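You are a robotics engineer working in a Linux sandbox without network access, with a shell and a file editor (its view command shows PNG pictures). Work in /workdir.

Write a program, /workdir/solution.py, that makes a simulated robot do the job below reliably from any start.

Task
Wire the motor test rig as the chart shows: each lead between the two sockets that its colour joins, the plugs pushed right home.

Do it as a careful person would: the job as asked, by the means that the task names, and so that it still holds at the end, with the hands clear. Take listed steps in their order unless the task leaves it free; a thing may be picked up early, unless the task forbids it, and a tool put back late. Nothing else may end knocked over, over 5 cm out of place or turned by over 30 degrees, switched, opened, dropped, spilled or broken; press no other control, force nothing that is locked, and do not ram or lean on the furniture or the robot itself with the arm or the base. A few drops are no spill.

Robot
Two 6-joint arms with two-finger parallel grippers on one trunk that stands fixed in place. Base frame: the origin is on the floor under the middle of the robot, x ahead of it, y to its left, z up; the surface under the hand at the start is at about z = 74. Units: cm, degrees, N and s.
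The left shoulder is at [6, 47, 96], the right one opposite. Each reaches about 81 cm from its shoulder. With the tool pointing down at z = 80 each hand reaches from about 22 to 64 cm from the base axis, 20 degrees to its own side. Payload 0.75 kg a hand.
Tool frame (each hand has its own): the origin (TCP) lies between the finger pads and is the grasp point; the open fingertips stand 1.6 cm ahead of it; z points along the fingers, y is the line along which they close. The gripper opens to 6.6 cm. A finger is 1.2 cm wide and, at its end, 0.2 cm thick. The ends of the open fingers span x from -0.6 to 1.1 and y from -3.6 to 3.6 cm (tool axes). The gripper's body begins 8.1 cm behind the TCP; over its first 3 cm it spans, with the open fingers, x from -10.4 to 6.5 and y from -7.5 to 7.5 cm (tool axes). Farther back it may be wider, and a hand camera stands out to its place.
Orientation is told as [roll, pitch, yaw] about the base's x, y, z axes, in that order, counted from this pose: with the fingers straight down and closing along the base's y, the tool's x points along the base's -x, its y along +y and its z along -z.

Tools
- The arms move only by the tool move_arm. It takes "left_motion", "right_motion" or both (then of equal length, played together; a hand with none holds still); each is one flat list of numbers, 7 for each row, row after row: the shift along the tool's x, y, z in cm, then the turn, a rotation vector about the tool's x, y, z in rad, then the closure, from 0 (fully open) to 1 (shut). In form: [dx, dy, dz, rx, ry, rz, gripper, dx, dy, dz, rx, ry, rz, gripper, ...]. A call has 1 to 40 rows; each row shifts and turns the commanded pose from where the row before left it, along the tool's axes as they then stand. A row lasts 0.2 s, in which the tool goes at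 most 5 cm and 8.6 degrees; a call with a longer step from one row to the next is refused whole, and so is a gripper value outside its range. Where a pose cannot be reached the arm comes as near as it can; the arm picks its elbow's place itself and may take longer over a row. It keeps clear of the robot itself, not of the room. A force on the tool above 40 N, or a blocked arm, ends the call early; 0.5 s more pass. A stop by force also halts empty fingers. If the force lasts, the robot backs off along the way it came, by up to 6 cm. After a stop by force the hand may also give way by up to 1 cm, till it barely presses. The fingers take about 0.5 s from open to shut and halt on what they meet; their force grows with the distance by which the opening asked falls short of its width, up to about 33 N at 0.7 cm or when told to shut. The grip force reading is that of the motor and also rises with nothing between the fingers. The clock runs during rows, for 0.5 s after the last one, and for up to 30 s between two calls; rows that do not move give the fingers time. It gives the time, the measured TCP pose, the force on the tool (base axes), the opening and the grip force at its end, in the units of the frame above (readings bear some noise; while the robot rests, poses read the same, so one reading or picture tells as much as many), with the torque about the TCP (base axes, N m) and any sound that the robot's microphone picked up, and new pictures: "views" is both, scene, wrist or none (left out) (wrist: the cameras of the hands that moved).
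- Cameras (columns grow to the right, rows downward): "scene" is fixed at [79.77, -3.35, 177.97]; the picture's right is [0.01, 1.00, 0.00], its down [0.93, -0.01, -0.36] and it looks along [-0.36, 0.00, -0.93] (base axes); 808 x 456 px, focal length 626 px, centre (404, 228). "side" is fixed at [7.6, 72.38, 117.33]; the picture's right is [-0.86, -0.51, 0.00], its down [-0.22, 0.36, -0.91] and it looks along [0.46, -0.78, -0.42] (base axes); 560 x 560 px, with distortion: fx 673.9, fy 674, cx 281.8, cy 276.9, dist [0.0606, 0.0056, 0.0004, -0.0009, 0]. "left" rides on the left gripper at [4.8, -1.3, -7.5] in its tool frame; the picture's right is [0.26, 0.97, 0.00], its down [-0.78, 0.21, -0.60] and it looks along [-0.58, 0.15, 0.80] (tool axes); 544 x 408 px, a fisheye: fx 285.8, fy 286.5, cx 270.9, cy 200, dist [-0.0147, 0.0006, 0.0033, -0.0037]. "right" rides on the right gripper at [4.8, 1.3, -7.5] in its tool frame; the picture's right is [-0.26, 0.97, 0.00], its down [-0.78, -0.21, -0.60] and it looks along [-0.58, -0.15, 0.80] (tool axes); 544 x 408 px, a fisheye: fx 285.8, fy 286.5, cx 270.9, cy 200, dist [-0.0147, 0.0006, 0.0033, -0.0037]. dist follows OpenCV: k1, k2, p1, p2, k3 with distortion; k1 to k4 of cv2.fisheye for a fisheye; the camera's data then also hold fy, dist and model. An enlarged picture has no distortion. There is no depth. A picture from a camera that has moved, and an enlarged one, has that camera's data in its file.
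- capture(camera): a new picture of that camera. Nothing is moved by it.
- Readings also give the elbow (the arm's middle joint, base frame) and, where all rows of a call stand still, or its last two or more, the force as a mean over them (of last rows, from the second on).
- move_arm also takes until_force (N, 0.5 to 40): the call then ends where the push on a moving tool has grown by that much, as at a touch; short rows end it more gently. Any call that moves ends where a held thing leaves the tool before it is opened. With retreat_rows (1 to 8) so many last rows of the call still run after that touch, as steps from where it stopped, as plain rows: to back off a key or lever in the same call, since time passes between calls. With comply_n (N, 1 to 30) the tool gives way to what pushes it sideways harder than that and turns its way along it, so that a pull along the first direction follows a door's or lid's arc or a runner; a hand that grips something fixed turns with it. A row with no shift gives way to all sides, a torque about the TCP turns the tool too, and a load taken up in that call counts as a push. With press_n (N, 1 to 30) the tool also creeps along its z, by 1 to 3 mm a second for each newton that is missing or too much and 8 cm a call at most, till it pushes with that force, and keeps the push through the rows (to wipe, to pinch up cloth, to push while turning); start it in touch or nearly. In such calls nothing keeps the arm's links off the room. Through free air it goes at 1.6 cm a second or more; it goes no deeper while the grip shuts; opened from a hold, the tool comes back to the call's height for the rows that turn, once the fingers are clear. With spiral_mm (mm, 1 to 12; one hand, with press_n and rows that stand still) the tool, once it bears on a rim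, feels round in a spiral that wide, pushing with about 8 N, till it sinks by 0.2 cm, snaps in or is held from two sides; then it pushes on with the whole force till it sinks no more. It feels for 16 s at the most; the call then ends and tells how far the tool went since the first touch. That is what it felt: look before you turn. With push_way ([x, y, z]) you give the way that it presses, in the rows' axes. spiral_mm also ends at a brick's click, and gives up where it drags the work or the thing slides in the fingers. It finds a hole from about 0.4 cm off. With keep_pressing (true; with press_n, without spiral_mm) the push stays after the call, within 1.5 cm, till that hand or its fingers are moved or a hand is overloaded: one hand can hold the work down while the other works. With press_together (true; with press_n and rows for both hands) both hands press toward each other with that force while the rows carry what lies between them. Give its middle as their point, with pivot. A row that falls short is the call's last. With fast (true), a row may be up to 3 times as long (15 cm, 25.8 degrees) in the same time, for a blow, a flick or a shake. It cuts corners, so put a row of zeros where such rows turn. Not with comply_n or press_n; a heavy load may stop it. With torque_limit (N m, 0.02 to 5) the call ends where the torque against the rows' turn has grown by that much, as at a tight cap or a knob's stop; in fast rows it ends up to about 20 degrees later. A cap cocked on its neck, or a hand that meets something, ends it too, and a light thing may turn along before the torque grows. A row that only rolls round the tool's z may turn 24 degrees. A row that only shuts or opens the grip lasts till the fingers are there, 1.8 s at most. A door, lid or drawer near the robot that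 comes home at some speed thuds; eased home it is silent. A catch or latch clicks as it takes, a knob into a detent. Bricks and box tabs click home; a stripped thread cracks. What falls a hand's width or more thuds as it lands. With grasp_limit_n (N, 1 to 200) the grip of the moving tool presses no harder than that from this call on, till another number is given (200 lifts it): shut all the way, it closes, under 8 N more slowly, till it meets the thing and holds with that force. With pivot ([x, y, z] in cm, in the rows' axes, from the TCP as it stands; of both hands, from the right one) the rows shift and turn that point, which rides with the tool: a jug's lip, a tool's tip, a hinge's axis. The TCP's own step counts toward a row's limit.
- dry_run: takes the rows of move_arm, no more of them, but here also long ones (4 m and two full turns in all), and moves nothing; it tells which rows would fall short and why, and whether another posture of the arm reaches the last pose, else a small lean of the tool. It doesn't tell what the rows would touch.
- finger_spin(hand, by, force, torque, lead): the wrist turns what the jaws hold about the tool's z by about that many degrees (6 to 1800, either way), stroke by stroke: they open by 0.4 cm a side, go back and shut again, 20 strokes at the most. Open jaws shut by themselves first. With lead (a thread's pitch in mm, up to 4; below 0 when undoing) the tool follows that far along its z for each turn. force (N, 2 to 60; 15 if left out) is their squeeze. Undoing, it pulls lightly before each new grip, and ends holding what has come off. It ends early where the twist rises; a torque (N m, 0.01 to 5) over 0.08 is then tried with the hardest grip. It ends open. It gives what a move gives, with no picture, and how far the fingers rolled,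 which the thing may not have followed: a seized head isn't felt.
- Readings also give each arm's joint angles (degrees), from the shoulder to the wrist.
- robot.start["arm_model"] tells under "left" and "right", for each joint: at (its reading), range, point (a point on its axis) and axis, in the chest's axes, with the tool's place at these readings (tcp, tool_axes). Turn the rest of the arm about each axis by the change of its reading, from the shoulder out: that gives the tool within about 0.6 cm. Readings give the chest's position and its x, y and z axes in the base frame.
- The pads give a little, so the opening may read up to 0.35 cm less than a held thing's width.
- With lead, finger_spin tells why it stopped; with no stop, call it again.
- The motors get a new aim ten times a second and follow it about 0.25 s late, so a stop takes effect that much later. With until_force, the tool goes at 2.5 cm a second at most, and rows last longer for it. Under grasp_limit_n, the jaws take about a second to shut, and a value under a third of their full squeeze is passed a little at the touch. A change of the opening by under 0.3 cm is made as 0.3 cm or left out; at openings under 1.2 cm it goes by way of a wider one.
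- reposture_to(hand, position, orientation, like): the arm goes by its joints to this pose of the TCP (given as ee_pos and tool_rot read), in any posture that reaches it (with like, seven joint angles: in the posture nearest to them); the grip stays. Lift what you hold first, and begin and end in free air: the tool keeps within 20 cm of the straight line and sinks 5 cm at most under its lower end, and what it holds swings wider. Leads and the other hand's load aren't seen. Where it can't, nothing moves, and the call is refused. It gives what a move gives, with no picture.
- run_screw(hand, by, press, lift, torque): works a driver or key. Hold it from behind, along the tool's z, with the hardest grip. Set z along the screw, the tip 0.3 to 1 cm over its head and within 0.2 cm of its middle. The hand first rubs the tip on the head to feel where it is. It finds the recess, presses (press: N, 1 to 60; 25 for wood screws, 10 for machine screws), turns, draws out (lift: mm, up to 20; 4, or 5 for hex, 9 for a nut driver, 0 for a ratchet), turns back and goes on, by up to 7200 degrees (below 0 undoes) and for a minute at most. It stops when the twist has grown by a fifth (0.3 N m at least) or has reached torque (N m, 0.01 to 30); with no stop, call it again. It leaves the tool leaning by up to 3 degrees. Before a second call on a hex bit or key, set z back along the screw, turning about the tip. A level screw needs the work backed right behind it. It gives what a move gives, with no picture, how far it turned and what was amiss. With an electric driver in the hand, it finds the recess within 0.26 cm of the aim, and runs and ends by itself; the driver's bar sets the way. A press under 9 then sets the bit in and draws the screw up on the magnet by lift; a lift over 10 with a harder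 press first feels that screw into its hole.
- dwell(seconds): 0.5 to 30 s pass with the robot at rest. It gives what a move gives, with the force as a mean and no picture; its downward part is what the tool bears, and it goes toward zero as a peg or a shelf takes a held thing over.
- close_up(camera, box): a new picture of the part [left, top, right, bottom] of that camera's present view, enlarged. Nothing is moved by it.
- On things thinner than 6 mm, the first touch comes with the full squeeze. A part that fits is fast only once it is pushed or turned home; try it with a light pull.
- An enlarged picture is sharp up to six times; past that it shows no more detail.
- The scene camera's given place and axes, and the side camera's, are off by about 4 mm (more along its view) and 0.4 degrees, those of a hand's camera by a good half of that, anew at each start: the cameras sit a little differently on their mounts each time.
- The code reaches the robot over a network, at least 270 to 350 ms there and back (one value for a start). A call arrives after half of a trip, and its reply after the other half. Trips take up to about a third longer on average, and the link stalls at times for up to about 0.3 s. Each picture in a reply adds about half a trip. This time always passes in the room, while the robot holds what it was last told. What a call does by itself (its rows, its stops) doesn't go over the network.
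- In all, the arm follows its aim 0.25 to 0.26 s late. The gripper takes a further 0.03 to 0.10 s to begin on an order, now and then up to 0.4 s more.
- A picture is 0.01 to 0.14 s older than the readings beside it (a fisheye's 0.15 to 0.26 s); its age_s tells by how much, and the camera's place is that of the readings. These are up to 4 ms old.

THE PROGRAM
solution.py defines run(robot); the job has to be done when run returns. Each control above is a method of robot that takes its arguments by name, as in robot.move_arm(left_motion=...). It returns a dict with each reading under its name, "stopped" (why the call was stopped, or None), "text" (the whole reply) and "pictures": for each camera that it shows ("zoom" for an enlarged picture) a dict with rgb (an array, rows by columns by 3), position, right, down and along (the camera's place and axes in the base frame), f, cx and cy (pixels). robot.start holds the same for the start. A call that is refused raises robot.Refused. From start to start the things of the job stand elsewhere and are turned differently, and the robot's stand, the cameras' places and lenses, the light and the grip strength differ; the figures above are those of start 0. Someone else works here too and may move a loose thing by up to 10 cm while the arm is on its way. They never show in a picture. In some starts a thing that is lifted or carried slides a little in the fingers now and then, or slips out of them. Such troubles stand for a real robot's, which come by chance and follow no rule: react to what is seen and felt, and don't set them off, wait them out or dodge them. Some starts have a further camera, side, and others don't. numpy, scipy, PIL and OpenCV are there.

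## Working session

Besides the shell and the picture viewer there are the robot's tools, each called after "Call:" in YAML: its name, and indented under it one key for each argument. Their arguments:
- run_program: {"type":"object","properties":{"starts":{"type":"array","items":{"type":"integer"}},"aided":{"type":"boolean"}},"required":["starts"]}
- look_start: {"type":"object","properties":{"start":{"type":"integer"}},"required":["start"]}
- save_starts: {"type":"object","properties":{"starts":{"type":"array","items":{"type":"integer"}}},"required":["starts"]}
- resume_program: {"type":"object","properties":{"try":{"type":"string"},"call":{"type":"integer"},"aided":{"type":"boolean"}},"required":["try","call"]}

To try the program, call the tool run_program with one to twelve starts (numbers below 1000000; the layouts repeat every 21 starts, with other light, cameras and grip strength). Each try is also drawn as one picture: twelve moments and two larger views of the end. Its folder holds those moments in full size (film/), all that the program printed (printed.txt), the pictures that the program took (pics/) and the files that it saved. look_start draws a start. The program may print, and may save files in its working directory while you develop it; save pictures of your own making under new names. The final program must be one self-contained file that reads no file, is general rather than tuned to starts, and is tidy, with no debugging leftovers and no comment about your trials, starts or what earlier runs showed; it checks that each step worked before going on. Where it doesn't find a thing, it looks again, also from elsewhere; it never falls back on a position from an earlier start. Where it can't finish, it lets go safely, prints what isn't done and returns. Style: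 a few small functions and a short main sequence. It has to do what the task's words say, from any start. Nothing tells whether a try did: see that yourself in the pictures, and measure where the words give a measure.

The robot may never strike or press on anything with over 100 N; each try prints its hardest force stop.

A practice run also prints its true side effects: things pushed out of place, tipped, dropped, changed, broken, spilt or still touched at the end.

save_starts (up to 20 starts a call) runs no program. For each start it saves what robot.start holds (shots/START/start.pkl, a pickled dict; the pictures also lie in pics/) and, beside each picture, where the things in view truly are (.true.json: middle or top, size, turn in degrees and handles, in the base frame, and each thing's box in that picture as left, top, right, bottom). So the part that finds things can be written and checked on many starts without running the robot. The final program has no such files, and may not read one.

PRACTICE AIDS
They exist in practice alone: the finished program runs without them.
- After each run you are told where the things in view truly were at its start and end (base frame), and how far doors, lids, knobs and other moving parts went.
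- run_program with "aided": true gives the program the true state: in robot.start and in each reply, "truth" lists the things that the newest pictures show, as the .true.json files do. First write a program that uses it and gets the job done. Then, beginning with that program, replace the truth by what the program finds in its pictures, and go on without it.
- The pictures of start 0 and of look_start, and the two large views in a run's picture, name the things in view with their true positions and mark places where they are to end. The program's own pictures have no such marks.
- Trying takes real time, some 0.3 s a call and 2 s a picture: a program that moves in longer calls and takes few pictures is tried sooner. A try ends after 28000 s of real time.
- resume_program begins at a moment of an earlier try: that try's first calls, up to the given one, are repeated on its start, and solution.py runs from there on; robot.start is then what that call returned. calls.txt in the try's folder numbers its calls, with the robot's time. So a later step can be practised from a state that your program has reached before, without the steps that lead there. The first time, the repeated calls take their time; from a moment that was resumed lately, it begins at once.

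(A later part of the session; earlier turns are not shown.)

```bash
cd /workdir && cat src/d_see.py src/e_plan.py
```

```text
# ---------------------------------------------------------------- leads in pictures

COLOURS = {"red": (.1, .5), "yellow": (0, .5), "green": (.05, .35), "blue": (.2, .42), "black": (.1, .55)}
SCALE = 8  # pixels per cm in top views


def ring(radius, z):
    angles = np.radians(np.arange(22.5, 360, 45))
    return np.c_[radius * np.cos(angles), radius * np.sin(angles), np.full(8, z)]


# A plug's frame lies where its pin leaves its body, with z along the pin and y across two flats.
BODY = np.vstack([ring(.48, 0), ring(.61, -.13), ring(.61, -2.67), ring(.48, -2.8)])
PIN = np.vstack([ring(.21, 0), ring(.21, 1.35), ring(.11, 1.56)])
TAIL = np.vstack([ring(.35, -2.8), ring(.22, -3.7)])
TIP, GRIPPED = np.array([0, 0, 1.55]), np.array([0, 0, -1.6])


def plug_at(point, heading, pitch=0):
    """A plug with its gripped part at the point and its cord leaving toward the heading, upward by the pitch."""
    return pose(leaning(heading, pitch - 90), point) @ pose(p=-GRIPPED)


def bearings(axis):
    """The heading and the pitch of a plug whose pin points along the axis."""
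    return np.degrees([np.arctan2(-axis[1], -axis[0]), np.arcsin(-axis[2])])


def stencil(u, v):
    """Weights that give a high sum on a thick bar with a cord at one end; u runs toward the cord."""
    parts = ((1, (-1.5, 1.1, 0, .45)), (-.7, (-1.5, 2.4, .7, 1.1)), (-.5, (-2.4, -1.75, 0, .5)),
             (.25, (1.4, 2.4, 0, .15)), (-.25, (1.45, 2.4, .45, .65)))
    return sum(weight * inside(u, abs(v), box, .01) / inside(u, abs(v), box, .01).sum() for weight, box in parts)


def tint(view, colour):
    """How strongly each pixel shows a lead's colour; COLOURS holds the values for 'not' and 'surely'."""
    r, g, b = cv2.split(np.float32(cv2.GaussianBlur(view.rgb, (0, 0), .8) / view.arm.table_colour * (55, 70, 82)))
    top = np.maximum(np.maximum(r, g), b)
    hues = {"red": r - np.maximum(g, b), "yellow": np.minimum(r, 1.1 * g) - b,
            "green": g - np.maximum(r, b), "blue": b - np.maximum(r, g)}
    if colour in hues:
        return hues[colour] / (top + 3)
    return np.maximum(1 - top / 50, -.4) - 2 * np.maximum(np.max(list(hues.values()), 0) / (top + 3) - .25, 0)


def evidence(view, colour):
    low, high = COLOURS[colour]
    return np.clip((tint(view, colour) - low) / (high - low), 0, 1)


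def maxima(score, points, apart, least, count):
    """The indices of the highest scores, best first, at points that lie so far apart."""
    score, found = score.copy(), []
    while len(found) < count and score.max() > least:
        found.append(best_of(score))
        score[norm(points - points[found[-1]], axis=2) < apart] = least
    return found


def sockets_of(dots):
    """The names of the sockets of which these dots (as complex numbers) are a plan, or None."""
    sockets = np.array([complex(*xy) for xy in SOCKETS.values()])
    a, b = dots[list(best_of(abs(dots[:, None] - dots)))]
    plans = [p + (dots - a) * (q - p) / (b - a) for p, q in itertools.permutations(sockets, 2)]
    gaps = [abs(plan[:, None] - sockets) for plan in plans if .5 < plan.std() / dots.std() < 1]
    if not gaps:
        return None
    nearest, terms = min(gaps, key=lambda gap: gap.min(1).sum()).argmin(1), np.c_[dots, dots.conj(), np.ones(len(dots))]
    misses = abs(terms @ np.linalg.pinv(terms) @ sockets[nearest] - sockets[nearest])
    dbg("chart", misses.max())
    return [list(SOCKETS)[i] for i in nearest] if misses.max() < 1 and len(set(nearest)) == len(dots) else None


def wiring_in(view, rig):
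    """The two sockets of each colour, from the dots on the chart (a plan of the rig), or None."""
    x, y = grid(SCALE, (0, 30, -40, 40))
    points = apply(rig.T @ pose(rot("Y", -65), (16, 0, TABLE - DECK)), np.dstack([x, y, 0 * x]))
    r, free = norm(grid(SCALE, (-2, 2.1, -2, 2.1)), axis=0), view.sample(np.float32(~hidden(view, .3)), points)
    core, rim, pairs = r < .4, (r > .9) & (r < 1.4), []
    for colour in COLOURS:
        score = cv2.filter2D(view.sample(evidence(view, colour), points), -1, core / core.sum() - rim / rim.sum())
        dots = [x[at] + 1j * y[at] for at in maxima(score * cv2.erode(free, disc(SCALE)), points, 3, .5, 3)]
        pairs.append(itertools.combinations(dots, 2))
    for dots in itertools.product(*pairs):
        names = sockets_of(np.ravel(dots))
        if names:
            return dict(zip(COLOURS, zip(names[::2], names[1::2])))
    return None


class Map:
    """A top view of a part of the table, put together from views: for each colour, where it shows."""

    def __init__(self, rig, views, area):
        x, y = grid(SCALE, area)
        self.points = np.dstack([x, y, rig.ground(np.dstack([x, y, 0 * x])) + .55])
        self.on_rig, sharpness = self.points[..., 2] > TABLE + 1, []
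        for view in views:
            body, things = rig.covers(view)
            seen, past_rig = (view.sample(np.float32(~mask), self.points) > .99 for mask in (hidden(view, .2) | things, body))
            sharpness.append((seen & (past_rig | self.on_rig)) * view.K[0, 0] / norm(self.points - view.T[:3, 3], axis=2) ** 2)
        self.views, self.seen, self.source = views, np.max(sharpness, 0) > 0, np.argmax(sharpness, 0)

    def shows(self, colour):
        return self.seen * np.choose(self.source, [v.sample(evidence(v, colour), self.points) for v in self.views])

    def plugs(self, colour):
        """(Score, pose) of the likeliest lying plugs of a colour."""
        shown, headings, square = np.float32(self.shows(colour)), np.arange(0, 360, 15), grid(SCALE, (-3.5, 3.6) * 2)
        scores = [cv2.filter2D(shown, -1, stencil(*np.tensordot(rot("Z", -h)[:2, :2], square, 1))) for h in headings]
        score, heading = np.max(scores, 0) - .3 * self.on_rig, headings[np.argmax(scores, 0)]
        return [(score[at], plug_at(self.points[at], heading[at])) for at in maxima(score, self.points, 3, .2, 8)]

    def crowding(self, point):
        """How much of the rig or of any lead there is at a point."""
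        near = np.exp(-norm(self.points[..., :2] - point[:2], axis=2) ** 2 / .5) + 1e-12
        return np.average(self.on_rig + sum(map(self.shows, COLOURS)), weights=near)

    def cords(self, colours, socket):
        """The points round and just over a socket, counted from it, at which both hands' cameras show a cord."""
        x, y = grid(5, (-2.4, 2.5) * 2)
        offsets = np.vstack([np.dstack([x, y, 0 * x + z]) for z in np.arange(.15, 3, .3)])
        agreed = np.zeros(offsets.shape[:2], bool)
        for colour in colours:
            shown = {view.arm: 0 for view in self.views}
            for view in self.views:
                cm = view.K[0, 0] / norm(socket - view.T[:3, 3])
                thin = cv2.morphologyEx(np.maximum(tint(view, colour), 0), cv2.MORPH_TOPHAT, disc(.4 * cm))
                shown[view.arm] = np.maximum(shown[view.arm], view.sample(cv2.dilate(thin, disc(.1 * cm)), socket + offsets))
            agreed |= np.minimum(*shown.values()) > .2
        return offsets[agreed]

    def stands(self, colour, socket):
        """How much of a plug of this colour shows above a socket."""
        across, height = grid(5, (-.4, .5, 1.6, 2.9))[..., None]
        return max(view.sample(evidence(view, colour), socket + height * UP
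                               + across * unit(np.cross(UP, socket - view.T[:3, 3]))).mean() for view in self.views)


def search_plug(views, colour, plug, reach):
    """The score and the pose of the plug that fits the views best, within reach (x, y, z, heading, pitch) of a guess."""
    u, v = grid(4, (-2.25, 2.3, -1, 1.1)) * np.array([1, .9])[:, None, None]
    u, v, weights = (a[stencil(u, v) != 0] for a in (u, v, stencil(u, v)))
    shown = [cv2.GaussianBlur(np.where(hidden(view, 0), .3, evidence(view, colour)), (0, 0), 4) for view in views]
    guess, chance = np.r_[apply(plug, GRIPPED), bearings(plug[:3, 2])], np.random.default_rng(0)
    x = chance.uniform(-1, 1, (20000, 5)) * reach
    for step in (1, .7, .5, .3, .2, .1):
        centres, cords = guess[:3] + x[:, :3], rot("ZY", (guess[3:] + x[:, 3:]) * (1, -1))[..., 0]
        score = -.03 * norm(x[:, :2], axis=1)
        for view, image in zip(views, shown):
            sides = unit(np.cross(cords, centres - view.T[:3, 3]))
            points = centres[:, None] + u[:, None] * cords[:, None] + v[:, None] * sides[:, None]
            score += view.sample(image, points) @ weights / len(views)
        best = x[np.argsort(-score)[:60]]
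        x = np.clip(np.repeat(best, 50, 0) + step * chance.normal(0, (.3, .3, .5, 12, 15), (3000, 5)), -reach, reach)
    return score.max(), plug_at(guess[:3] + best[0, :3], *guess[3:] + best[0, 3:])


def triangulate(views, plugs):
    """The point and the axis on which a plug's poses, each fitted in one view, agree."""
    points = [apply(plug, GRIPPED) for plug in plugs]
    rays = [unit(point - view.T[:3, 3]) for view, point in zip(views, points)]
    across = [np.eye(3) - np.outer(ray, ray) for ray in rays]
    planes = [unit(np.cross(ray, plug[:3, 2])) for ray, plug in zip(rays, plugs)]
    axis = np.linalg.solve(sum(np.outer(n, n) for n in planes) + .003 * np.eye(3), sum(plug[:3, 2] for plug in plugs))
    return np.linalg.solve(sum(across), sum(a @ point for a, point in zip(across, points))), unit(axis)


def outline(view, T, parts):
    """Points on the outline of a plug's parts, in its frame, and the outward directions there, in the picture."""
    points, normals = [], []
    for part in parts:
        px = view.pixels(apply(T, part))
        hull = cv2.convexHull(np.float32(px), returnPoints=False)[:, 0]
        a, b = hull, np.roll(hull, -1)
        lengths = np.cumsum(np.r_[0, norm(px[b] - px[a], axis=1)])
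        side, share = np.divmod(np.interp(np.arange(0, lengths[-1], 3), lengths, range(len(lengths))), 1)
        a, b = a[side.astype(int)], b[side.astype(int)]
        edge, out = part[a] + share[:, None] * (part[b] - part[a]), unit(px[b] - px[a])[:, ::-1] * (1, -1)
        others = view.cover(apply(T, other) for other in (BODY, PIN, TAIL) if other is not part)
        bare = view.sample(np.float32(others), apply(T, edge)[None])[0] == 0
        points, normals = [*points, *edge[bare]], [*normals, *out[bare]]
    return np.array(points), np.array(normals)


def fit_plug(view, colour, guess, spread, tilts=(0,)):
    """The share of a plug's outline that fits the picture, and its pose, sought near the guess and near its tilts.

    The spread tells how far it may turn about and shift along its own axes."""
    hue, free = tint(view, colour)[..., None], np.float32(~hidden(view, .05))
    rgb = cv2.GaussianBlur(np.sqrt(np.float32(view.rgb)), (0, 0), .8) / 10
    pixel = norm(guess[:3, 3] - view.T[:3, 3]) / view.K[0, 0]
    spread = np.r_[np.radians(spread[:3]), spread[3:]]

    def fit(tilt, along):
        def placed(x):
            return guess @ pose(rot("Y", tilt), GRIPPED) @ twist(x) @ pose(p=-GRIPPED)

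        x = spread * (0, 0, 0, 0, 0, along)
        for image, reach in ((hue, .4), (hue, .25), (rgb, .15), (rgb, .08), (rgb, .04)):
            points, normals = outline(view, placed(x), [BODY] if image is hue else [BODY, PIN, TAIL])
            steps = np.arange(-int(reach / pixel) - 3, int(reach / pixel) + 4)
            across = np.float32(view.pixels(apply(placed(x), points))[:, None] + steps[:, None] * normals[:, None])
            values, clear = (np.atleast_3d(cv2.remap(a, across, None, cv2.INTER_LINEAR)) for a in (image, free))
            drops = (values[:, :-4] + values[:, 1:-3] - values[:, 3:-1] - values[:, 4:]) * (clear[:, :-4] * clear[:, 4:] > .99)
            drops = drops[..., 0] if image is hue else norm(drops, axis=2)
            in_view = clear[:, len(steps) // 2 - 3, 0] * clear[:, len(steps) // 2 + 3, 0] > .99
            found, edge = in_view & (drops.max(1) > .15), across[np.arange(len(points)), drops.argmax(1) + 2]

            def misses(x):
                return ((view.pixels(apply(placed(x), points)) - edge) * normals).sum(1)[found] * pixel

            x = least_squares(lambda x: np.r_[np.tanh(misses(x) / (reach / 3 + pixel)) / 2, x / spread], x,
                              x_scale=spread, ftol=1e-4).x
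        axis = unit(np.subtract(*view.pixels(apply(placed(x), [TIP, GRIPPED]))))
        weights = 1 + 3 * (normals @ axis) ** 2  # it is the ends that tell a tilt toward the camera
        match = np.exp(-(misses(x) / max(.03, 1.8 * pixel)) ** 2) @ weights[found] / (weights[in_view].sum() + 5)
        share = (np.abs(misses(x)) < max(.025, 1.5 * pixel)).sum() / (in_view.sum() + 5)
        return match - .003 * abs(tilt) - .005 * norm(x / spread) ** 2, share, placed(x)

    return max(itertools.starmap(fit, itertools.product(tilts, (0, -1.2, 1.2))), key=first)[1:]


def way_to_socket(rig, view, name, point):
    """The share of a socket's rings that shows, and the shift to its middle from where a point shows on the rig."""
    x, y = grid(50, (-1.6, 1.61) * 2)
    points = apply(rig.T, np.dstack([x + SOCKETS[name][0], y + SOCKETS[name][1], 0 * x]))
    top = view.sample(cv2.GaussianBlur(np.sqrt(np.float32(view.rgb)), (0, 0), 1), points)
    slopes = cv2.Sobel(top, -1, 0, 1) + 1j * cv2.Sobel(top, -1, 1, 0)
    edges = (slopes ** 2).sum(2)  # with twice their angle, so that it is all one which side is the brighter
    edges /= abs(edges) + 2
    z = (x + 1j * y)[36:-36, 36:-36]
    rings = sum(np.exp(-((abs(z) - radius) / .03) ** 2) for radius in (.75, .3, .23)) * np.exp(-2j * np.angle(z))
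    score = (cv2.filter2D(edges.real, -1, rings.real) - cv2.filter2D(edges.imag, -1, rings.imag)) / abs(rings).sum()
    at = best_of(score * (np.hypot(x, y) < .8))
    return score[at], points[at] - apply(rig.T, (*view.on_plane(view.pixels([point]), rig.T)[0], 0))


# ---------------------------------------------------------------- choosing poses

PINCH = np.array([.3, 0, 1.2])  # where a plug's axis passes between the fingers
AJAR = 2.2  # the opening with which the fingers go round a plug
ROOMY, BLOCKED = .45, -3  # the merits of a pose that is good enough and of one that can't be taken
TETHER = 31  # how far a plug is taken from its lead's other plug


def hold(tilt=50, flip=0, roll=0):
    """A held plug's pose in the tool's frame; by default, the hold in which it is plugged in."""
    return pose(rot("ZXY", [roll, flip, -tilt]).T, PINCH) @ pose(p=-GRIPPED)


TILTS = (80, 65, 95, 50, 110, 125, 140)
PLAIN_HOLDS = [hold(tilt) for tilt in TILTS]  # those from which the hand can turn about the plug to the default
HOLDS = [hold(tilt, flip, roll) for roll in (0, -18, 18, -33, 33) for flip in (0, 180) for tilt in TILTS]
CORD_HOLDS = [held @ pose(p=2.6 * UP) for held in HOLDS]
SIGHT = [(4.8, -1.3, -7.5), (4.8, 1.3, -7.5), (2.8, 0, -1.5)]  # through which the camera sees the held plug
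HAND, SHUT_HAND = (np.vstack([np.linspace(a, b, int(norm(b - a)) + 2)
                              for part in parts for a, b in itertools.combinations(np.array(part, float), 2)])
                   for parts in ((*jaws(AJAR), *PALM, SIGHT), (*jaws(0), *PALM)))


def backed(tool, by):
    return tool @ pose(p=(0, 0, -by))


def room_for(rig, tool, hand):
    """How far the hand is clear of the table and of what stands on it; the fingertips need less room than the rest."""
    x, y, z = apply(inv(rig.T) @ tool, hand).T
    share, room = np.clip((1.6 - hand[:, 2]) / 6, 0, 1), 1.5
    for box, top in itertools.chain(*rig.blocks(), SURROUNDINGS.items()):
        may_touch = top < apply(tool, PINCH)[2] - .25
        above = (z + DECK - top + .5 * (1 - share) * may_touch) / (.15 + .85 * share)
        room = min(room, np.maximum(beyond(x, y, box).max(0) / (.3 + .7 * share), above).min())
    return room


def merit(rig, arm, tool, hand=HAND):
    """The hand's room at a pose, unless the joints' ease there is less; marked down where such a pose has failed."""
    ease = min(arm.ease(T) for T in (tool, backed(tool, 4), shifted(tool, 8 * UP))) / 10
    if ease <= 0:
        return BLOCKED + ease
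    failures = sum(norm((T - tool)[:3] * (4, 4, 4, .5)) < 1 for T in rig.mishaps)
    return min(room_for(rig, tool, hand), ease) + ease / 100 - .4 * failures


def seats(rig, name):
    """The poses in which a plug may stand in a socket."""
    return [pose(leaning(heading, 0), rig.socket(name)) for heading in range(-110, 111, 10)]


def best_grasp(rig, arms, plugs, holds):
    """The merit of the best way for a hand to be on one of these plugs, and its arm, plug and hold."""
    return max(((merit(rig, arm, plug @ inv(held)), arm, plug, held)
                for arm, plug, held in itertools.product(arms, plugs, holds)), key=first)


def spots(rig, scene, colour, plug):
    """Bare places on the table for a lying plug, as costs, points and headings, the cheapest first.

    A spot is cheap if it is near, and if the cord comes to it without a sharp turn or a pull."""
    clutter = np.max([scene.shows(other) > .5 for other in COLOURS if other != colour], 0) | ~scene.seen | scene.on_rig
    room = cv2.distanceTransform(np.uint8(~clutter), cv2.DIST_L2, 3)[::3 * SCALE, ::3 * SCALE].ravel() / SCALE
    places = scene.points[::3 * SCALE, ::3 * SCALE].reshape(-1, 3)
    anchors = [rig.socket(name) for name in rig.plugged if rig.plugged[name] == colour]
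    source, found = anchors[0] if anchors else apply(plug, (0, 0, -15)), []
    for (place, space), heading in itertools.product(zip(places, room), range(-180, 180, 15)):
        way = (source - place)[:2]
        turn = abs((np.degrees(np.arctan2(way[1], way[0])) - heading + 180) % 360 - 180)
        if space > 1.5 and place[0] > 26 and not (anchors and norm(way) + turn / 20 > TETHER):
            cost = norm(place - plug[:3, 3]) / 20 + turn / 45 + max(4 - space, 0) / 2 + abs(20 - norm(way)) / 6
            found.append((cost, place, heading))
    return sorted(found, key=first)


def best_spot(rig, places, arm, holds, rating):
    """The spot at which an arm had best set a plug down, and the hold for that; the rating tells how good
    a spot is for the step after."""
    best = np.inf, None, None
    for cost, place, heading in places:
        if cost > best[0] or not holds:
            break
        spot = plug_at(place, heading)
        room, _, _, held = best_grasp(rig, [arm], [shifted(spot, .4 * UP)], holds)
        if room > ROOMY:
            best = min(best, (cost + 4 * max(1 - rating(spot), 0), spot, held), key=first)
    return best[1:]


def good_holds(rig, arm, plug, holds, least):
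    """Of the holds with which an arm can take a plug, the best and those that are nearly as good."""
    merits = [merit(rig, arm, plug @ inv(held)) for held in holds]
    return [held for held, room in zip(holds, merits) if room > max(least, min(max(merits), .7) - .1)]


def way_to_rake(rig, scene, plug):
    """The arm and the hold with which to drag a plug sideways, away from what it lies against, and where to."""
    point = apply(plug, GRIPPED)
    gap, outward = rig.edge_near(point)
    way = max(plug[:3, 1], -plug[:3, 1], key=lambda way: (
        scene.crowding(point - 1.4 * way) - scene.crowding(point + 1.4 * way) + way @ outward / max(gap, 1) ** 2))
    _, arm, _, held = best_grasp(rig, rig.arms, [shifted(plug, UP + .5 * way)], HOLDS)
    return arm, held, shifted(plug, 2.5 * way)


def on_tips(R, point):
    """The tool's pose with these axes and its fingertips at the point."""
    return pose(R, point) @ pose(p=-np.mean(FINGERTIP, 0) * (1, 0, 1))


def way_to_brush(rig, socket, cord, tried):
    """The arm, its first pose and its stroke with which to push a cord off a socket: a long one, square to the cord."""
    options, steps = [], np.arange(0, 6, .5)
    for angle, arm, heading, lean in itertools.product(range(0, 360, 30), rig.arms, range(-90, 91, 30), (0, 25)):
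        way = rot("Z", angle)[:, 0]
        behind = min(cord @ way) - .7
        point = socket + np.clip(behind, -2, 0) * way
        start = on_tips(leaning(heading, lean), point)
        clear = itertools.takewhile(lambda step: merit(rig, arm, shifted(start, step * way), SHUT_HAND) > .8, steps)
        length, repeats = max(clear, default=0), sum(max(way @ unit(stroke), 0) ** 2 for stroke in tried)
        if length > 2 and rig.ground(point) == DECK:
            options.append((behind + .4 * length - repeats - lean / 100, arm, start, length * way))
    return max(options, key=first)[1:] if options else None


def next_move(rig, scene, colour, name, plug):
    """What to do with a loose plug, the arm and the hold for that, and the spot to bring it to."""
    def by_merit(arms, holds):
        return sorted(arms, key=lambda arm: -best_grasp(rig, [arm], [plug], holds)[0])

    def for_turning(spot):
        return merit(rig, arm, spot @ inv(hold()))

    def for_users(spot):
        return min(best_grasp(rig, users, [spot @ pose(rot("X", turn))], PLAIN_HOLDS[:3])[0] for turn in (0, -40, 40))

    point = apply(plug, GRIPPED)
    gap, outward = rig.edge_near(point)
    can_rake = gap > -1.5 and point[2] < TABLE + 2.5 and outward @ rig.T[:3, 0] < .5
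    if can_rake and sum(norm(apply(T, PINCH) - point) < 1.5 for T in rig.mishaps) % 3 == 2:
        return "rake", *way_to_rake(rig, scene, plug)
    rooms = {arm: best_grasp(rig, [arm], seats(rig, name), [hold()])[0] for arm in rig.arms}
    users = [arm for arm in rig.arms if rooms[arm] >= min(max(rooms.values()), .7)]
    room, arm, _, held = best_grasp(rig, users, [plug], [hold()])
    if room > ROOMY:
        return "take", arm, held, None
    places = spots(rig, scene, colour, plug)
    for arm in by_merit(users, PLAIN_HOLDS):
        spot, held = best_spot(rig, places, arm, good_holds(rig, arm, plug, PLAIN_HOLDS, ROOMY), for_turning)
        if spot is not None and for_turning(spot) > ROOMY:
            return "turn", arm, held, spot
    for holds, least in ((HOLDS, .2), (HOLDS + CORD_HOLDS, BLOCKED)):
        for arm in by_merit(rig.arms, holds):
            spot, held = best_spot(rig, places, arm, good_holds(rig, arm, plug, holds, least), for_users)
            if spot is not None:
                return "lay out", arm, held, spot
        if can_rake and gap < 4:
            return "rake", *way_to_rake(rig, scene, plug)
    raise Setback("no hand can get at the plug")
```

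```bash
cd /workdir && cat src/f_job.py | head -330
```

```text
# ---------------------------------------------------------------- finding plugs

# How far a plug may be from where it is expected: reaches for search_plug, and spreads for fit_plug.
ANYHOW, CLOSE = np.array([3.5, 3.5, 2, 180, 45]), np.array([1.5, 1.5, .01, 35, .1])
LOOSE, LYING = np.array([15, 8, 15, .3, .3, .3]), np.array([15, 2, 10, .1, .4, .4])
IN_HAND, UPRIGHT = np.array([2, 7, 1.5, .25, .1, .6]), np.array([2, 2, 5, .15, .15, .4])


def overlook(rig):
    """Parks both hands and maps the table with their cameras."""
    views = []
    for arm in rig.arms:
        arm.park()
    for arm in rig.arms:
        views += [arm.look(box) for box in HALVES]
        x, y = grid(1, (28, 60, -45, 45))
        table = np.dstack([x, y, 0 * x + TABLE])
        arm.table_colour = np.median(np.vstack([
            view.sample(view.rgb, table)[view.sample(np.float32(~hidden(view, .3) & ~rig.covers(view)[0]), table) > .99]
            for view in views[-2:]]), 0)
    return Map(rig, views, (21, 68, rig.T[1, 3] - 45, rig.T[1, 3] + 55))


def read_chart(rig):
    for across, arm in itertools.product((0, -9, 9), rig.arms):
        wiring = wiring_in(arm.look_at(apply(rig.T, (24, across, 7)), -20 * arm.sign, 62, 38, (100, 0, 444, 240)), rig)
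        arm.park()
        if wiring:
            return wiring
    raise Setback("the chart couldn't be read")


def call_up(rig, arm):
    """Clears the way for an arm."""
    for other in rig.arms:
        if other is not arm:
            other.park()


def inspect(rig, colour, point):
    """The pose of a loose plug near a point, from three pictures; its cord may have raised it."""
    point, views = np.r_[point[:2], rig.ground(point) + 1.5], []
    over = max((pose(leaning(heading, lean), (*point[:2], HIGH + 1)) @ pose(p=(back, 0, 0))
                for heading in (-45, 0, 45) for lean in (0, 15, 30) for back in (3, 7)),
               key=lambda T: min(max(arm.ease(T) for arm in rig.arms), 12))
    arm = max(rig.arms, key=lambda arm: arm.ease(over) + 5 * (arm.tool[2, 3] < HIGH))
    call_up(rig, arm)
    arm.open_to(6.6)
    for shift in ((2, 5, 0), (2, -5, 0), (-5, 0, 0)):
        arm.travel(over @ pose(p=shift), 2)
        views.append(arm.zoom_on(point, 12))
    score, plug = search_plug(views, colour, plug_at(point, 0, 30), ANYHOW)
    fits = [(*fit_plug(view, colour, plug, LOOSE), view) for view in views]
    dbg("inspect", score, np.array([f[0] for f in fits]), apply(plug, GRIPPED), bearings(plug[:3, 2]), _truth(apply(plug, GRIPPED) - 2 * UP))
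    fits = [fit for fit in fits if fit[0] > .35]
    if score > .6 and len(fits) > 1:
        _, poses, views = zip(*fits)
        point, axis = triangulate(views, poses)
    elif score > .85:
        point, axis = apply(plug, GRIPPED), plug[:3, 2]
    else:
        return None
    heading, pitch = bearings(axis)
    dbg("  crossed", point, heading, pitch)
    return plug_at((*point[:2], max(point[2], TABLE + .5)), heading, pitch * (pitch > 8 or point[2] > TABLE + .8))


def loose_plug(rig, scene, colour):
    """The pose of a plug that isn't home yet; of two, the one nearer to the rig, which the other would drag against it."""
    found = [(score, apply(plug, GRIPPED)) for score, plug in scene.plugs(colour)]
    dbg("plugs", colour, *[f"{s:.2f}{np.round(p, 1)}" for s, p in found[:3]])
    count = 2 - list(rig.plugged.values()).count(colour)
    likely = [point for score, point in found[:count] if score > min(found[0][0] - .25, .6)]
    others = [point for _, point in found[len(likely):]]
    for point in sorted(likely, key=lambda point: rig.edge_near(point)[0]) + [T[:3, 3] for T in rig.mishaps[-1:]] + others:
        plug = inspect(rig, colour, point)
        if plug is None or inside(*(inv(rig.T) @ plug)[:2, 3], CHART, -3):
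            continue
        if all(norm(plug[:3, 3] - rig.socket(name)) > 1.2 for name in rig.plugged):
            return plug
    raise Setback("no plug is in sight")


def find_near(arm, colour, plug):
    """The pose of a plug that is expected just ahead of the open fingers."""
    view = arm.look(NEAR)
    score, T = search_plug([view], colour, plug, CLOSE)
    share, T = fit_plug(view, colour, T, LYING)
    dbg("near", score, share, T[:3, 3], (inv(plug) @ T)[:3, 3], np.degrees(rotvec(inv(plug) @ T)))
    if share < .35 and score < .8:
        raise Setback("the plug isn't where it seemed to be")
    return plug_at(apply(T, GRIPPED), bearings(T[:3, 2])[0], bearings(plug[:3, 2])[1])


def find_held(arm, colour):
    """Notes the pose of the plug in the hand; tells whether it showed well enough for that."""
    if arm.width < .85:
        raise Setback("the plug slipped out")
    share, plug = fit_plug(arm.look(HELD), colour, arm.plug, IN_HAND, (0, 15, 30))
    dbg("held", share, arm.width, (inv(arm.tool @ hold()) @ plug)[:3, 3], np.degrees(rotvec(inv(arm.tool @ hold()) @ plug)), _truth(plug[:3, 3] - 2 * UP))
    if share > .5:
        arm.held = inv(arm.tool) @ plug
    return share > .5


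def is_home(rig, arm, colour, name, least):
    """Whether the plug that stands in a socket, between the open fingers, shows no gap under it; and at least
    so much of its outline."""
    view, home = arm.look(HELD), rig.entered[name][1]
    share, plug = fit_plug(view, colour, shifted(home, .2 * UP), UPRIGHT)
    ray, off = plug[:3, 3] - view.T[:3, 3], plug[:3, 3] - home[:3, 3]
    gap = off[2] - ray[2] * (off[:2] @ ray[:2]) / (ray[:2] @ ray[:2]) / 2
    shown, way = way_to_socket(rig, view, name, plug[:3, 3])
    dbg("gap", name.replace(" ", "_"), colour, share, shown, home[:3, 3], off, home[:3, :3].T @ way, gap, _truth(home[:3, 3]))
    return share > least and (gap < .22 and way @ home[:3, 0] < .17 if shown > .27 else gap < .13)


# ---------------------------------------------------------------- getting hold of a plug

def pick(rig, arm, colour, plug, deeper):
    """Closes the fingers on a plug; with their tips down on the ground, if that is at most so much deeper."""
    arm.open_to(AJAR + .8)
    arm.travel(backed(plug @ inv(arm.held), 4))
    arm.settle(shifted(plug @ inv(arm.held), 1.5 * UP), .3, PINCH)
    plug = find_near(arm, colour, plug)
    tool = plug @ inv(arm.held)
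    tips = apply(tool, np.vstack(jaws(AJAR, [FINGERTIP])))
    arm.open_to(AJAR)
    arm.settle(shifted(tool, .5 * UP), .2, PINCH)
    if min(tips[:, 2] - rig.ground(tips)) < deeper:
        arm.press_down()
    else:
        arm.settle(backed(tool, -.25), .2, PINCH)
    arm.open_to(0, 4)
    arm.relax()
    dbg("grip", arm.width, (inv(plug) @ arm.plug)[:3, 3], _truth(plug[:3, 3] - 2 * UP))


def put_tips(arm, tool):
    """Sets the tips of the shut fingers down, from a pose just over the ground."""
    arm.open_to(0)
    arm.travel(backed(tool, 3))
    arm.settle(tool, .2, PINCH)
    arm.press_down(2)


def rake(rig, arm, plug, spot):
    """Drags a plug toward a spot with the fingertips."""
    point, way = apply(plug, GRIPPED), unit((spot - plug)[:3, 3])
    put_tips(arm, on_tips((plug @ inv(arm.held))[:3, :3], point - .6 * way + UP))
    arm.drag(shifted(arm.aim, 5 * way), 2)
    dbg("raked", apply(arm.tool, (.4, 0, 1.6)) - point, _truth(point - 2 * UP))
    arm.aim = arm.reading
    arm.nudge(5 * UP)


def set_down(rig, arm, spot):
    """Lowers the held plug onto a spot; gives the pose in which it lies."""
    rig.tried.append(spot @ inv(arm.held))
    arm.travel(shifted(rig.tried[-1], 3 * UP))
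    arm.settle(shifted(rig.tried[-1], UP), .5, PINCH)
    arm.press_down()
    arm.relax()
    return plug_at((*apply(arm.plug, GRIPPED)[:2], spot[2, 3]), bearings(arm.plug[:3, 2])[0])


def turn_grip(arm, plug):
    """Turns the hand about a plug that has been set down, into the default hold, with the lightest of grips."""
    arm.squeeze(3)
    arm.held = hold()
    arm.head_for(shifted(plug @ inv(arm.held), .3 * UP))
    arm.press_down()
    dbg("turned", arm.width, (inv(plug) @ arm.plug)[:3, 3], np.degrees(rotvec(inv(plug) @ arm.plug)), _truth(plug[:3, 3] - 2 * UP))
    arm.regrip()
    dbg("regrip", arm.width, _truth(plug[:3, 3] - 2 * UP))
    arm.relax()


def let_go(arm):
    arm.open_to(AJAR + .3, 2)
    arm.draw_back(5)


def fetch(rig, scene, colour, name):
    """Gets a plug into the default hold, by way of spots on the table where need be; gives the arm that has it."""
    plug = loose_plug(rig, scene, colour)
    for _ in range(3):
        move, arm, held, spot = next_move(rig, scene, colour, name, plug)
        dbg("MOVE", name, arm.side, _pl(plug), Rotation.from_matrix(held[:3, :3].T).as_euler("ZXY", True).round(), round(merit(rig, arm, plug @ inv(held)), 2), _pl(spot), move)
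        call_up(rig, arm)
        arm.held, rig.tried, keeps = held, [plug @ inv(held)], move in ("take", "turn")
        if move == "rake":
            rig.mishaps += rig.tried
            rake(rig, arm, plug, spot)
        else:
            pick(rig, arm, colour, plug, .5 if keeps else 1.5)
            if not (.9 if keeps else .1) < arm.width < 1.3:
                raise Setback("the fingers didn't close on the plug alone")
            if move != "take":
                spot = set_down(rig, arm, spot)
            if move == "turn":
                turn_grip(arm, spot)
            if keeps:
                return arm
            let_go(arm)
        rig.tried, plug = [], inspect(rig, colour, apply(spot, GRIPPED))
        if plug is None:
            break
    raise Setback("the plug didn't stay where it was put")


# ---------------------------------------------------------------- plugging in

def uncover(rig, scene, colour, name):
    """Brushes cords off a socket, where they would be caught under the plug; gives the scene after that."""
    laid, socket, tried = set(rig.plugged.values()) - {colour, "black"}, rig.socket(name), []
    for _ in range(3):
        cord = scene.cords(laid, socket)
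        gaps = norm(cord[:, :2], axis=1)
        dbg("cord", name, len(gaps) and gaps.min(), len(gaps) and cord[gaps < gaps.min() + .3].mean(0))
        plan = (gaps < 1.2).sum() > 2 and way_to_brush(rig, socket, cord[gaps < 1.8], tried)
        if not plan:
            break
        arm, start, stroke = plan
        put_tips(arm, shifted(start, .6 * UP))
        arm.relax()
        arm.play(arm.line(shifted(arm.aim, stroke + .2 * UP), .5))
        dbg("brushed", arm.side, start[:3, 3] - socket, stroke, arm.tool[:3, 3] - start[:3, 3])
        arm.aim = arm.reading
        arm.nudge(6 * UP - .5 * unit(stroke))
        scene, tried = overlook(rig), [*tried, stroke]
    return scene


def depth(arm, home):
    return home[2, 3] - apply(arm.plug, TIP)[2]


def over(arm, home, shift):
    """The tool's pose in which the held plug's tip is just over the rig, so far from its socket.

    Pressed down, it will stray outward; so it is held a little inward."""
    inward = unit((arm.shoulder - home[:3, 3]) * (1, 1, 0))
    return shifted(home, shift + .12 * inward + .3 * UP) @ pose(p=-TIP) @ inv(arm.held)


def hover(arm, tool, within):
    """Comes to a pose from above, as it will go on. To make up for a badly turned plug, the hand would lie too low."""
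    if np.degrees(norm(rotvec(inv(hold()) @ arm.held))) > 15:
        raise Setback("the plug has turned in the fingers")
    arm.head_for(shifted(tool, 1.2 * UP), 1)
    arm.settle(tool, within, apply(arm.held, TIP))


def shove(arm, forces, enough=lambda: False):
    """Pushes ever harder on a plug in its socket, rocking it, till that is enough."""
    for step, force in enumerate(forces):
        if enough():
            break
        arm.bear(rot("Z", 135 * step) @ (5 * (step > 2), 0, force))
        dbg("  bear", force, apply(arm.plug, TIP), arm.force, arm.snapped, _truth(arm.plug[:3, 3] - UP))
    arm.relax()


def come_aside(rig, arm, name, home):
    """Lowers the plug off to one side of its socket. From there its body will push away a cord that crosses over."""
    sides = [over(arm, home, rot("Z", angle + 110 * rig.snags[name]) @ (3, 0, 1.2)) for angle in range(0, 360, 20)]
    side = max(sides, key=lambda tool: min(merit(rig, arm, tool), ROOMY))
    dbg("side", (side @ arm.held)[:3, 3] - home[:3, 3], merit(rig, arm, side))
    arm.head_for(shifted(side, 7 * UP), 1)
    hover(arm, side, .4)


def touch_down(rig, arm, colour, name, home):
    """Sets the pin down beside the socket, where the picture shows how far off it is. Gives the plug's pose
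    at home as the arm reads it, and the doubt about that in mm."""
    shifts = [rot("Z", angle) @ (.7, 0, 0) for angle in range(0, 360, 30)]
    besides = [over(arm, home, shift) for shift in shifts if rig.ground(home[:3, 3] + 3 * shift) == DECK]
    hover(arm, max(besides, key=lambda tool: merit(rig, arm, shifted(tool, -.85 * UP))), .25)
    arm.press_down()
    find_held(arm, colour)
    tip = apply(arm.plug, TIP)
    shown, way = way_to_socket(rig, arm.view, name, tip)
    dbg("way", shown, home[:3, :3].T @ way, home[:3, :3].T @ (tip + way - rig.socket(name)), _truth(tip))
    arm.relax()
    arm.nudge(2 * UP)
    if abs(tip[2] - DECK) > .35:
        return home, 6
    return (pose(home[:3, :3], tip + way), 3) if shown > .3 else (shifted(home, (tip[2] - DECK) * UP), 6)


def ease_in(arm, home):
    """Pushes the pin on into its socket. Where it wedges in the mouth, the plug is tilted to and fro about its tip."""
    tip = arm.held @ pose(p=TIP)
    side = np.sign((apply(arm.plug, TIP) - home[:3, 3]) @ home[:3, 0])
    for turn in (10 * side, -18 * side, 0):
        shove(arm, (14, 20), lambda: arm.snapped or not .45 < depth(arm, home) < 1.7)
        if not (turn and .45 < depth(arm, home) < .8):
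            break
        arm.drag(arm.aim @ tip @ pose(rot("Y", turn)) @ inv(tip), 5)
        dbg("tilted", turn, apply(arm.plug, TIP) - home[:3, 3], arm.force, _truth(home[:3, 3]))


def enter(rig, arm, colour, name, home, doubt):
    """Lets the pin feel its way into the socket; tells whether it is in, else lifts it off again."""
    hover(arm, over(arm, home, 0), .1)
    arm.snapped = False
    arm.press_down(6, spiral_mm=doubt)
    dbg("spiral", apply(arm.plug, TIP) - home[:3, 3], arm.force, _truth(home[:3, 3]))
    ease_in(arm, home)
    if depth(arm, home) < .45:
        arm.nudge(4 * UP)
        return False
    sure = norm((apply(arm.plug, TIP) - home[:3, 3])[:2]) < .35 or (find_held(arm, colour) and arm.plug[2, 2] < -.97)
    rig.entered[name] = arm, pose(home[:3, :3], (*apply(arm.plug, (0, 0, 1))[:2], home[2, 3]))
    if sure and depth(arm, home) > .7:
        return True
    arm.nudge(4 * UP)
    del rig.entered[name]
    raise Setback("the pin didn't go in straight")


def insert(rig, arm, colour, name):
    """Carries the plug that has been picked up to its socket and gets the pin in."""
    arm.nudge(5 * UP)
    seen = find_held(arm, colour)
    seat = best_grasp(rig, [arm], seats(rig, name), [arm.held])[2]
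    rig.tried.append(seat @ inv(arm.held))
```

```bash
cd /workdir && cat src/f_job.py | tail -n +331; cat devwrap.py; cat build.sh; cat seg.sh
```

```text
    dbg("seat", name, merit(rig, arm, rig.tried[-1]), np.degrees(np.arctan2(-seat[1, 0], -seat[0, 0])))
    arm.travel(shifted(rig.tried[-1], 8 * UP), 2)
    for _ in range(3):
        if not (find_held(arm, colour) or seen):
            raise Setback("the plug lies askew in the fingers")
        if rig.snags[name]:
            come_aside(rig, arm, name, seat)
        if enter(rig, arm, colour, name, *touch_down(rig, arm, colour, name, seat)):
            return
    raise Setback("the pin didn't find the socket")


def approach(rig, arm, home):
    """Brings the open fingers up to a plug that stands in its socket."""
    call_up(rig, arm)
    tool = shifted(home, UP) @ inv(hold())
    arm.open_to(AJAR + .8)
    arm.travel(backed(tool, 4))
    arm.settle(backed(tool, 2), .3, PINCH)


def reach_round(arm, home):
    arm.held = hold()
    arm.open_to(AJAR, 3)
    arm.settle(shifted(home, .45 * UP) @ inv(arm.held), .15, PINCH)


def push_home(rig, colour, name):
    """Pushes the plug that stands in a socket right home; one that stops short, as on a cord, is pulled out again.

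    It is taken anew for each push: let go, it rights itself, and tilted it would jam."""
    arm, home = rig.entered[name]
    for pushes in range(4):
        reach_round(arm, home)
        if pushes and is_home(rig, arm, colour, name, .45 if pushes < 2 else .25):
            return
        arm.open_to(0, 4)
        dbg("regrasp", 0, arm.width, apply(arm.plug, TIP) - home[:3, 3], _truth(home[:3, 3]))
        if arm.width < .5:
            del rig.entered[name]
        if not .9 < arm.width < 1.3:
            raise Setback("the plug couldn't be taken in its socket")
        if pushes < 3:
            shove(arm, (14, 21, 26, 29, 31, 33)[:4 + 2 * pushes], lambda: arm.snapped or depth(arm, home) > 1.7)
            if arm.snapped:  # it snaps in a little short of home
                shove(arm, (14, 23))
            arm.snapped = False
    shove(arm, (-10, -16, -21, -25, -28, -28, -28), lambda: depth(arm, home) < -.2)
    dbg("PULLED", depth(arm, home), arm.width, _truth(home[:3, 3]))
    if depth(arm, home) < .3 and arm.width > .85:
        del rig.entered[name]
        rig.snags[name] += 1
    raise Setback("the plug stops short of home")


def plug_in(rig, scene, colour, name):
    if name in rig.entered:
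        arm, home = rig.entered[name]
        dbg("STANDING", name)
        approach(rig, arm, home)
    else:
        arm = fetch(rig, uncover(rig, scene, colour, name), colour, name)
        insert(rig, arm, colour, name)
    push_home(rig, colour, name)
    rig.plugged[name] = colour
    dbg("DONE", name, _truth(rig.socket(name)))
    let_go(arm)


def push_again(rig, name):
    """Pushes once more on a plug that was home, if a hand has room for that."""
    colour = rig.plugged.pop(name)
    room, arm, seat, _ = best_grasp(rig, rig.arms, seats(rig, name), [hold()])
    rig.plugged[name] = colour
    dbg("AGAIN", name, arm.side, room, _pl(seat), _truth(rig.socket(name)))
    if room > 0:
        with contextlib.suppress(Setback):
            approach(rig, arm, seat)
            reach_round(arm, seat)
            arm.open_to(0, 4)
            dbg("regrasp", 1, arm.width, apply(arm.plug, TIP) - seat[:3, 3], _truth(seat[:3, 3]))
            shove(arm, (14, 20, 24), lambda: arm.width < .9 or depth(arm, seat) > 1.9)
        let_go(arm)


def mend(rig):
    """If a hand has been caught on a cord, it may have drawn plugs out a little."""
    if any(arm.tugged for arm in rig.arms):
        for name in list(rig.plugged):
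            push_again(rig, name)
        for arm in rig.arms:
            arm.tugged = False


def give_up(rig, scene, colour, name):
    """Frees the hands after a setback. A plug is left in its socket or on the table, not in the air or on the rig."""
    for arm in rig.arms:
        if arm.grip < 1:
            continue
        arm.relax()
        if name not in rig.entered and arm.width > .2 and apply(arm.tool, PINCH)[2] > TABLE + 3:
            spot = best_spot(rig, spots(rig, scene, colour, arm.plug), arm, [arm.held], lambda _: 1)[0]
            if spot is not None:
                arm.draw_back(5)
                with contextlib.suppress(Setback):
                    set_down(rig, arm, spot)
        let_go(arm)


# ---------------------------------------------------------------- the job

def retried(step, *arguments):
    for _ in range(2):
        with contextlib.suppress(Setback):
            return step(*arguments)
    return step(*arguments)


def wire(rig, wiring):
    """Fills the sockets, lead by lead; one that resists is put off."""
    rank = list(SOCKETS).index
    leads = sorted(wiring, key=lambda colour: min(map(rank, wiring[colour])))
    colours = {name: colour for colour in leads for name in sorted(wiring[colour], key=rank)}
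    setbacks = dict.fromkeys(colours, 0)
    while True:
        mend(rig)
        scene = retried(overlook, rig)
        for name in list(rig.entered):
            if scene.stands(colours[name], rig.socket(name)) < .45:
                dbg("GONE", name, scene.stands(colours[name], rig.socket(name)))
                del rig.entered[name]
                rig.plugged.pop(name, None)
        left = [name for name in colours if name not in rig.plugged]
        if not left:
            return
        name = min(left, key=lambda name: setbacks[name] // 4)
        if setbacks[name] >= 12:
            raise Setback("no plug is home in " + ", ".join(left))
        try:
            rig.tried = []
            plug_in(rig, scene, colours[name], name)
        except Setback as setback:
            dbg("SETBACK", setback)
            setbacks[name] += 1
            rig.mishaps += rig.tried[-1:]
            give_up(rig, scene, colours[name], name)


def run(robot):
    arms = [Arm(robot, side) for side in ("left", "right")]
    try:
        rig = retried(survey, robot, arms)
        retried(overlook, rig)
        wire(rig, retried(read_chart, rig))
        print("All five leads are plugged in as the chart shows.")
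    except Setback as setback:
        print("The wiring isn't finished:", setback)
        for arm in arms:
            with contextlib.suppress(Setback):
                arm.park()

# ---- dev only
import pickle as _pickle, time as _time, traceback as _tb
class _Log:
    def __init__(s, robot):
        s._r, s.log, s.start, s.Refused = robot, [], robot.start, robot.Refused
        s._keep('start', {}, robot.start)
    def _keep(s, name, k, r):
        r = dict(r); r['pictures'] = {c: {a: b for a, b in p.items() if a != 'rgb'} for c, p in r.get('pictures', {}).items()}
        if _rigs: r['_state'] = _pickle.dumps(({a: {n: (x.side, h) for n, (x, h) in b.items()} if a == 'entered' else b for a, b in _rigs[-1].__dict__.items() if a not in ('arms', 'sightings', 'robot')}, [{a: b for a, b in arm.__dict__.items() if a not in ('robot', 'view')} for arm in _rigs[-1].arms]))
        s.log.append((name, k, r))
    def __getattr__(s, name):
        def f(**k):
            r = getattr(s._r, name)(**k); s._keep(name, k, r); return r
        return f
_notes, _rigs = [], []
_init = Rig.__init__
def _reg(s, *a): _init(s, *a); _rigs.append(s)
Rig.__init__ = _reg
def _restore(robot, blob):
    r, A = _pickle.loads(blob); arms = [Arm.__new__(Arm) for a in A]
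    for arm, a in zip(arms, A):
        arm.__dict__.update(a, robot=robot)
        if 'left_ee_pos' in robot.start:
            arm.take_in(robot.start)
    rig = Rig(r['T'], arms); rig.__dict__.update(r)
    rig.entered = {n: (arms[s == 'right'], h) for n, (s, h) in rig.entered.items()} if isinstance(rig.entered, dict) else {}
    return rig
def _truth(p):
    t = [t for t in _robot.log[-1][2].get('truth', []) if t['name'].endswith(' plug')]
    if t:
        t = min(t, key=lambda t: norm(np.array(t['centre']) - p - 2 * UP)); return f"T{t['centre']}/{t['tilt']}"
def _true_gap(p):
    t = [t for t in _robot.log[-1][2].get('truth', []) if t['name'].endswith(' plug') and norm(np.array(t['centre']) - p - 1.3 * UP) < 1]
    return t[0]['centre'][2] - 79.3 if t else None
_ORDER=[('yellow','SWITCH OUT'),('yellow','METER A'),('green','METER COM'),('green','SPEED LOW'),('blue','MOTOR +'),('blue','SPEED WIPER'),('black','MOTOR -'),('black','SUPPLY -'),('red','SUPPLY +'),('red','SWITCH IN')]
def _hd(T): return round(np.degrees(np.arctan2(-T[1, 2], -T[0, 2])))
def _pl(T): return None if T is None else f"({T[0,3]:.1f},{T[1,3]:.1f},{T[2,3]:.1f})@{_hd(T)}"
def dbg(*a):
    _notes.append(f"[{len(_robot.log)-1}] " + ' '.join(str(np.round(x, 2)) if isinstance(x, (float, np.ndarray)) else str(x) for x in a))
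    if _live: print(_notes[-1])
_run, _live = run, False
def run(robot):
    global _robot
    _robot = _Log(robot); np.set_printoptions(suppress=True, precision=2, linewidth=200)
    try: _run(_robot)
    except Exception: _notes.append(_tb.format_exc()[-700:]); print('EXC', _tb.format_exc()[-200:])
    finally:
        if not _live:
            _pickle.dump(_robot.log, open('log.pkl', 'wb')); open('notes.txt', 'w').write('\n'.join(_notes) + '\n')
cd /workdir; cat src/*.py $1 devwrap.py > solution.py; python3 -m pyflakes solution.py 2>/dev/null || python3 -c "import ast;ast.parse(open('/workdir/solution.py').read())"
# seg.sh RUN fromcall tocall [grep -v pattern]
awk -v a=$2 -v b=$3 '{n=substr($1,2)+0} /^\[/ && n>=a && n<=b' runs/$1/notes.txt | cut -c1-150 | grep -v -E "${4:-zzzz}"
```

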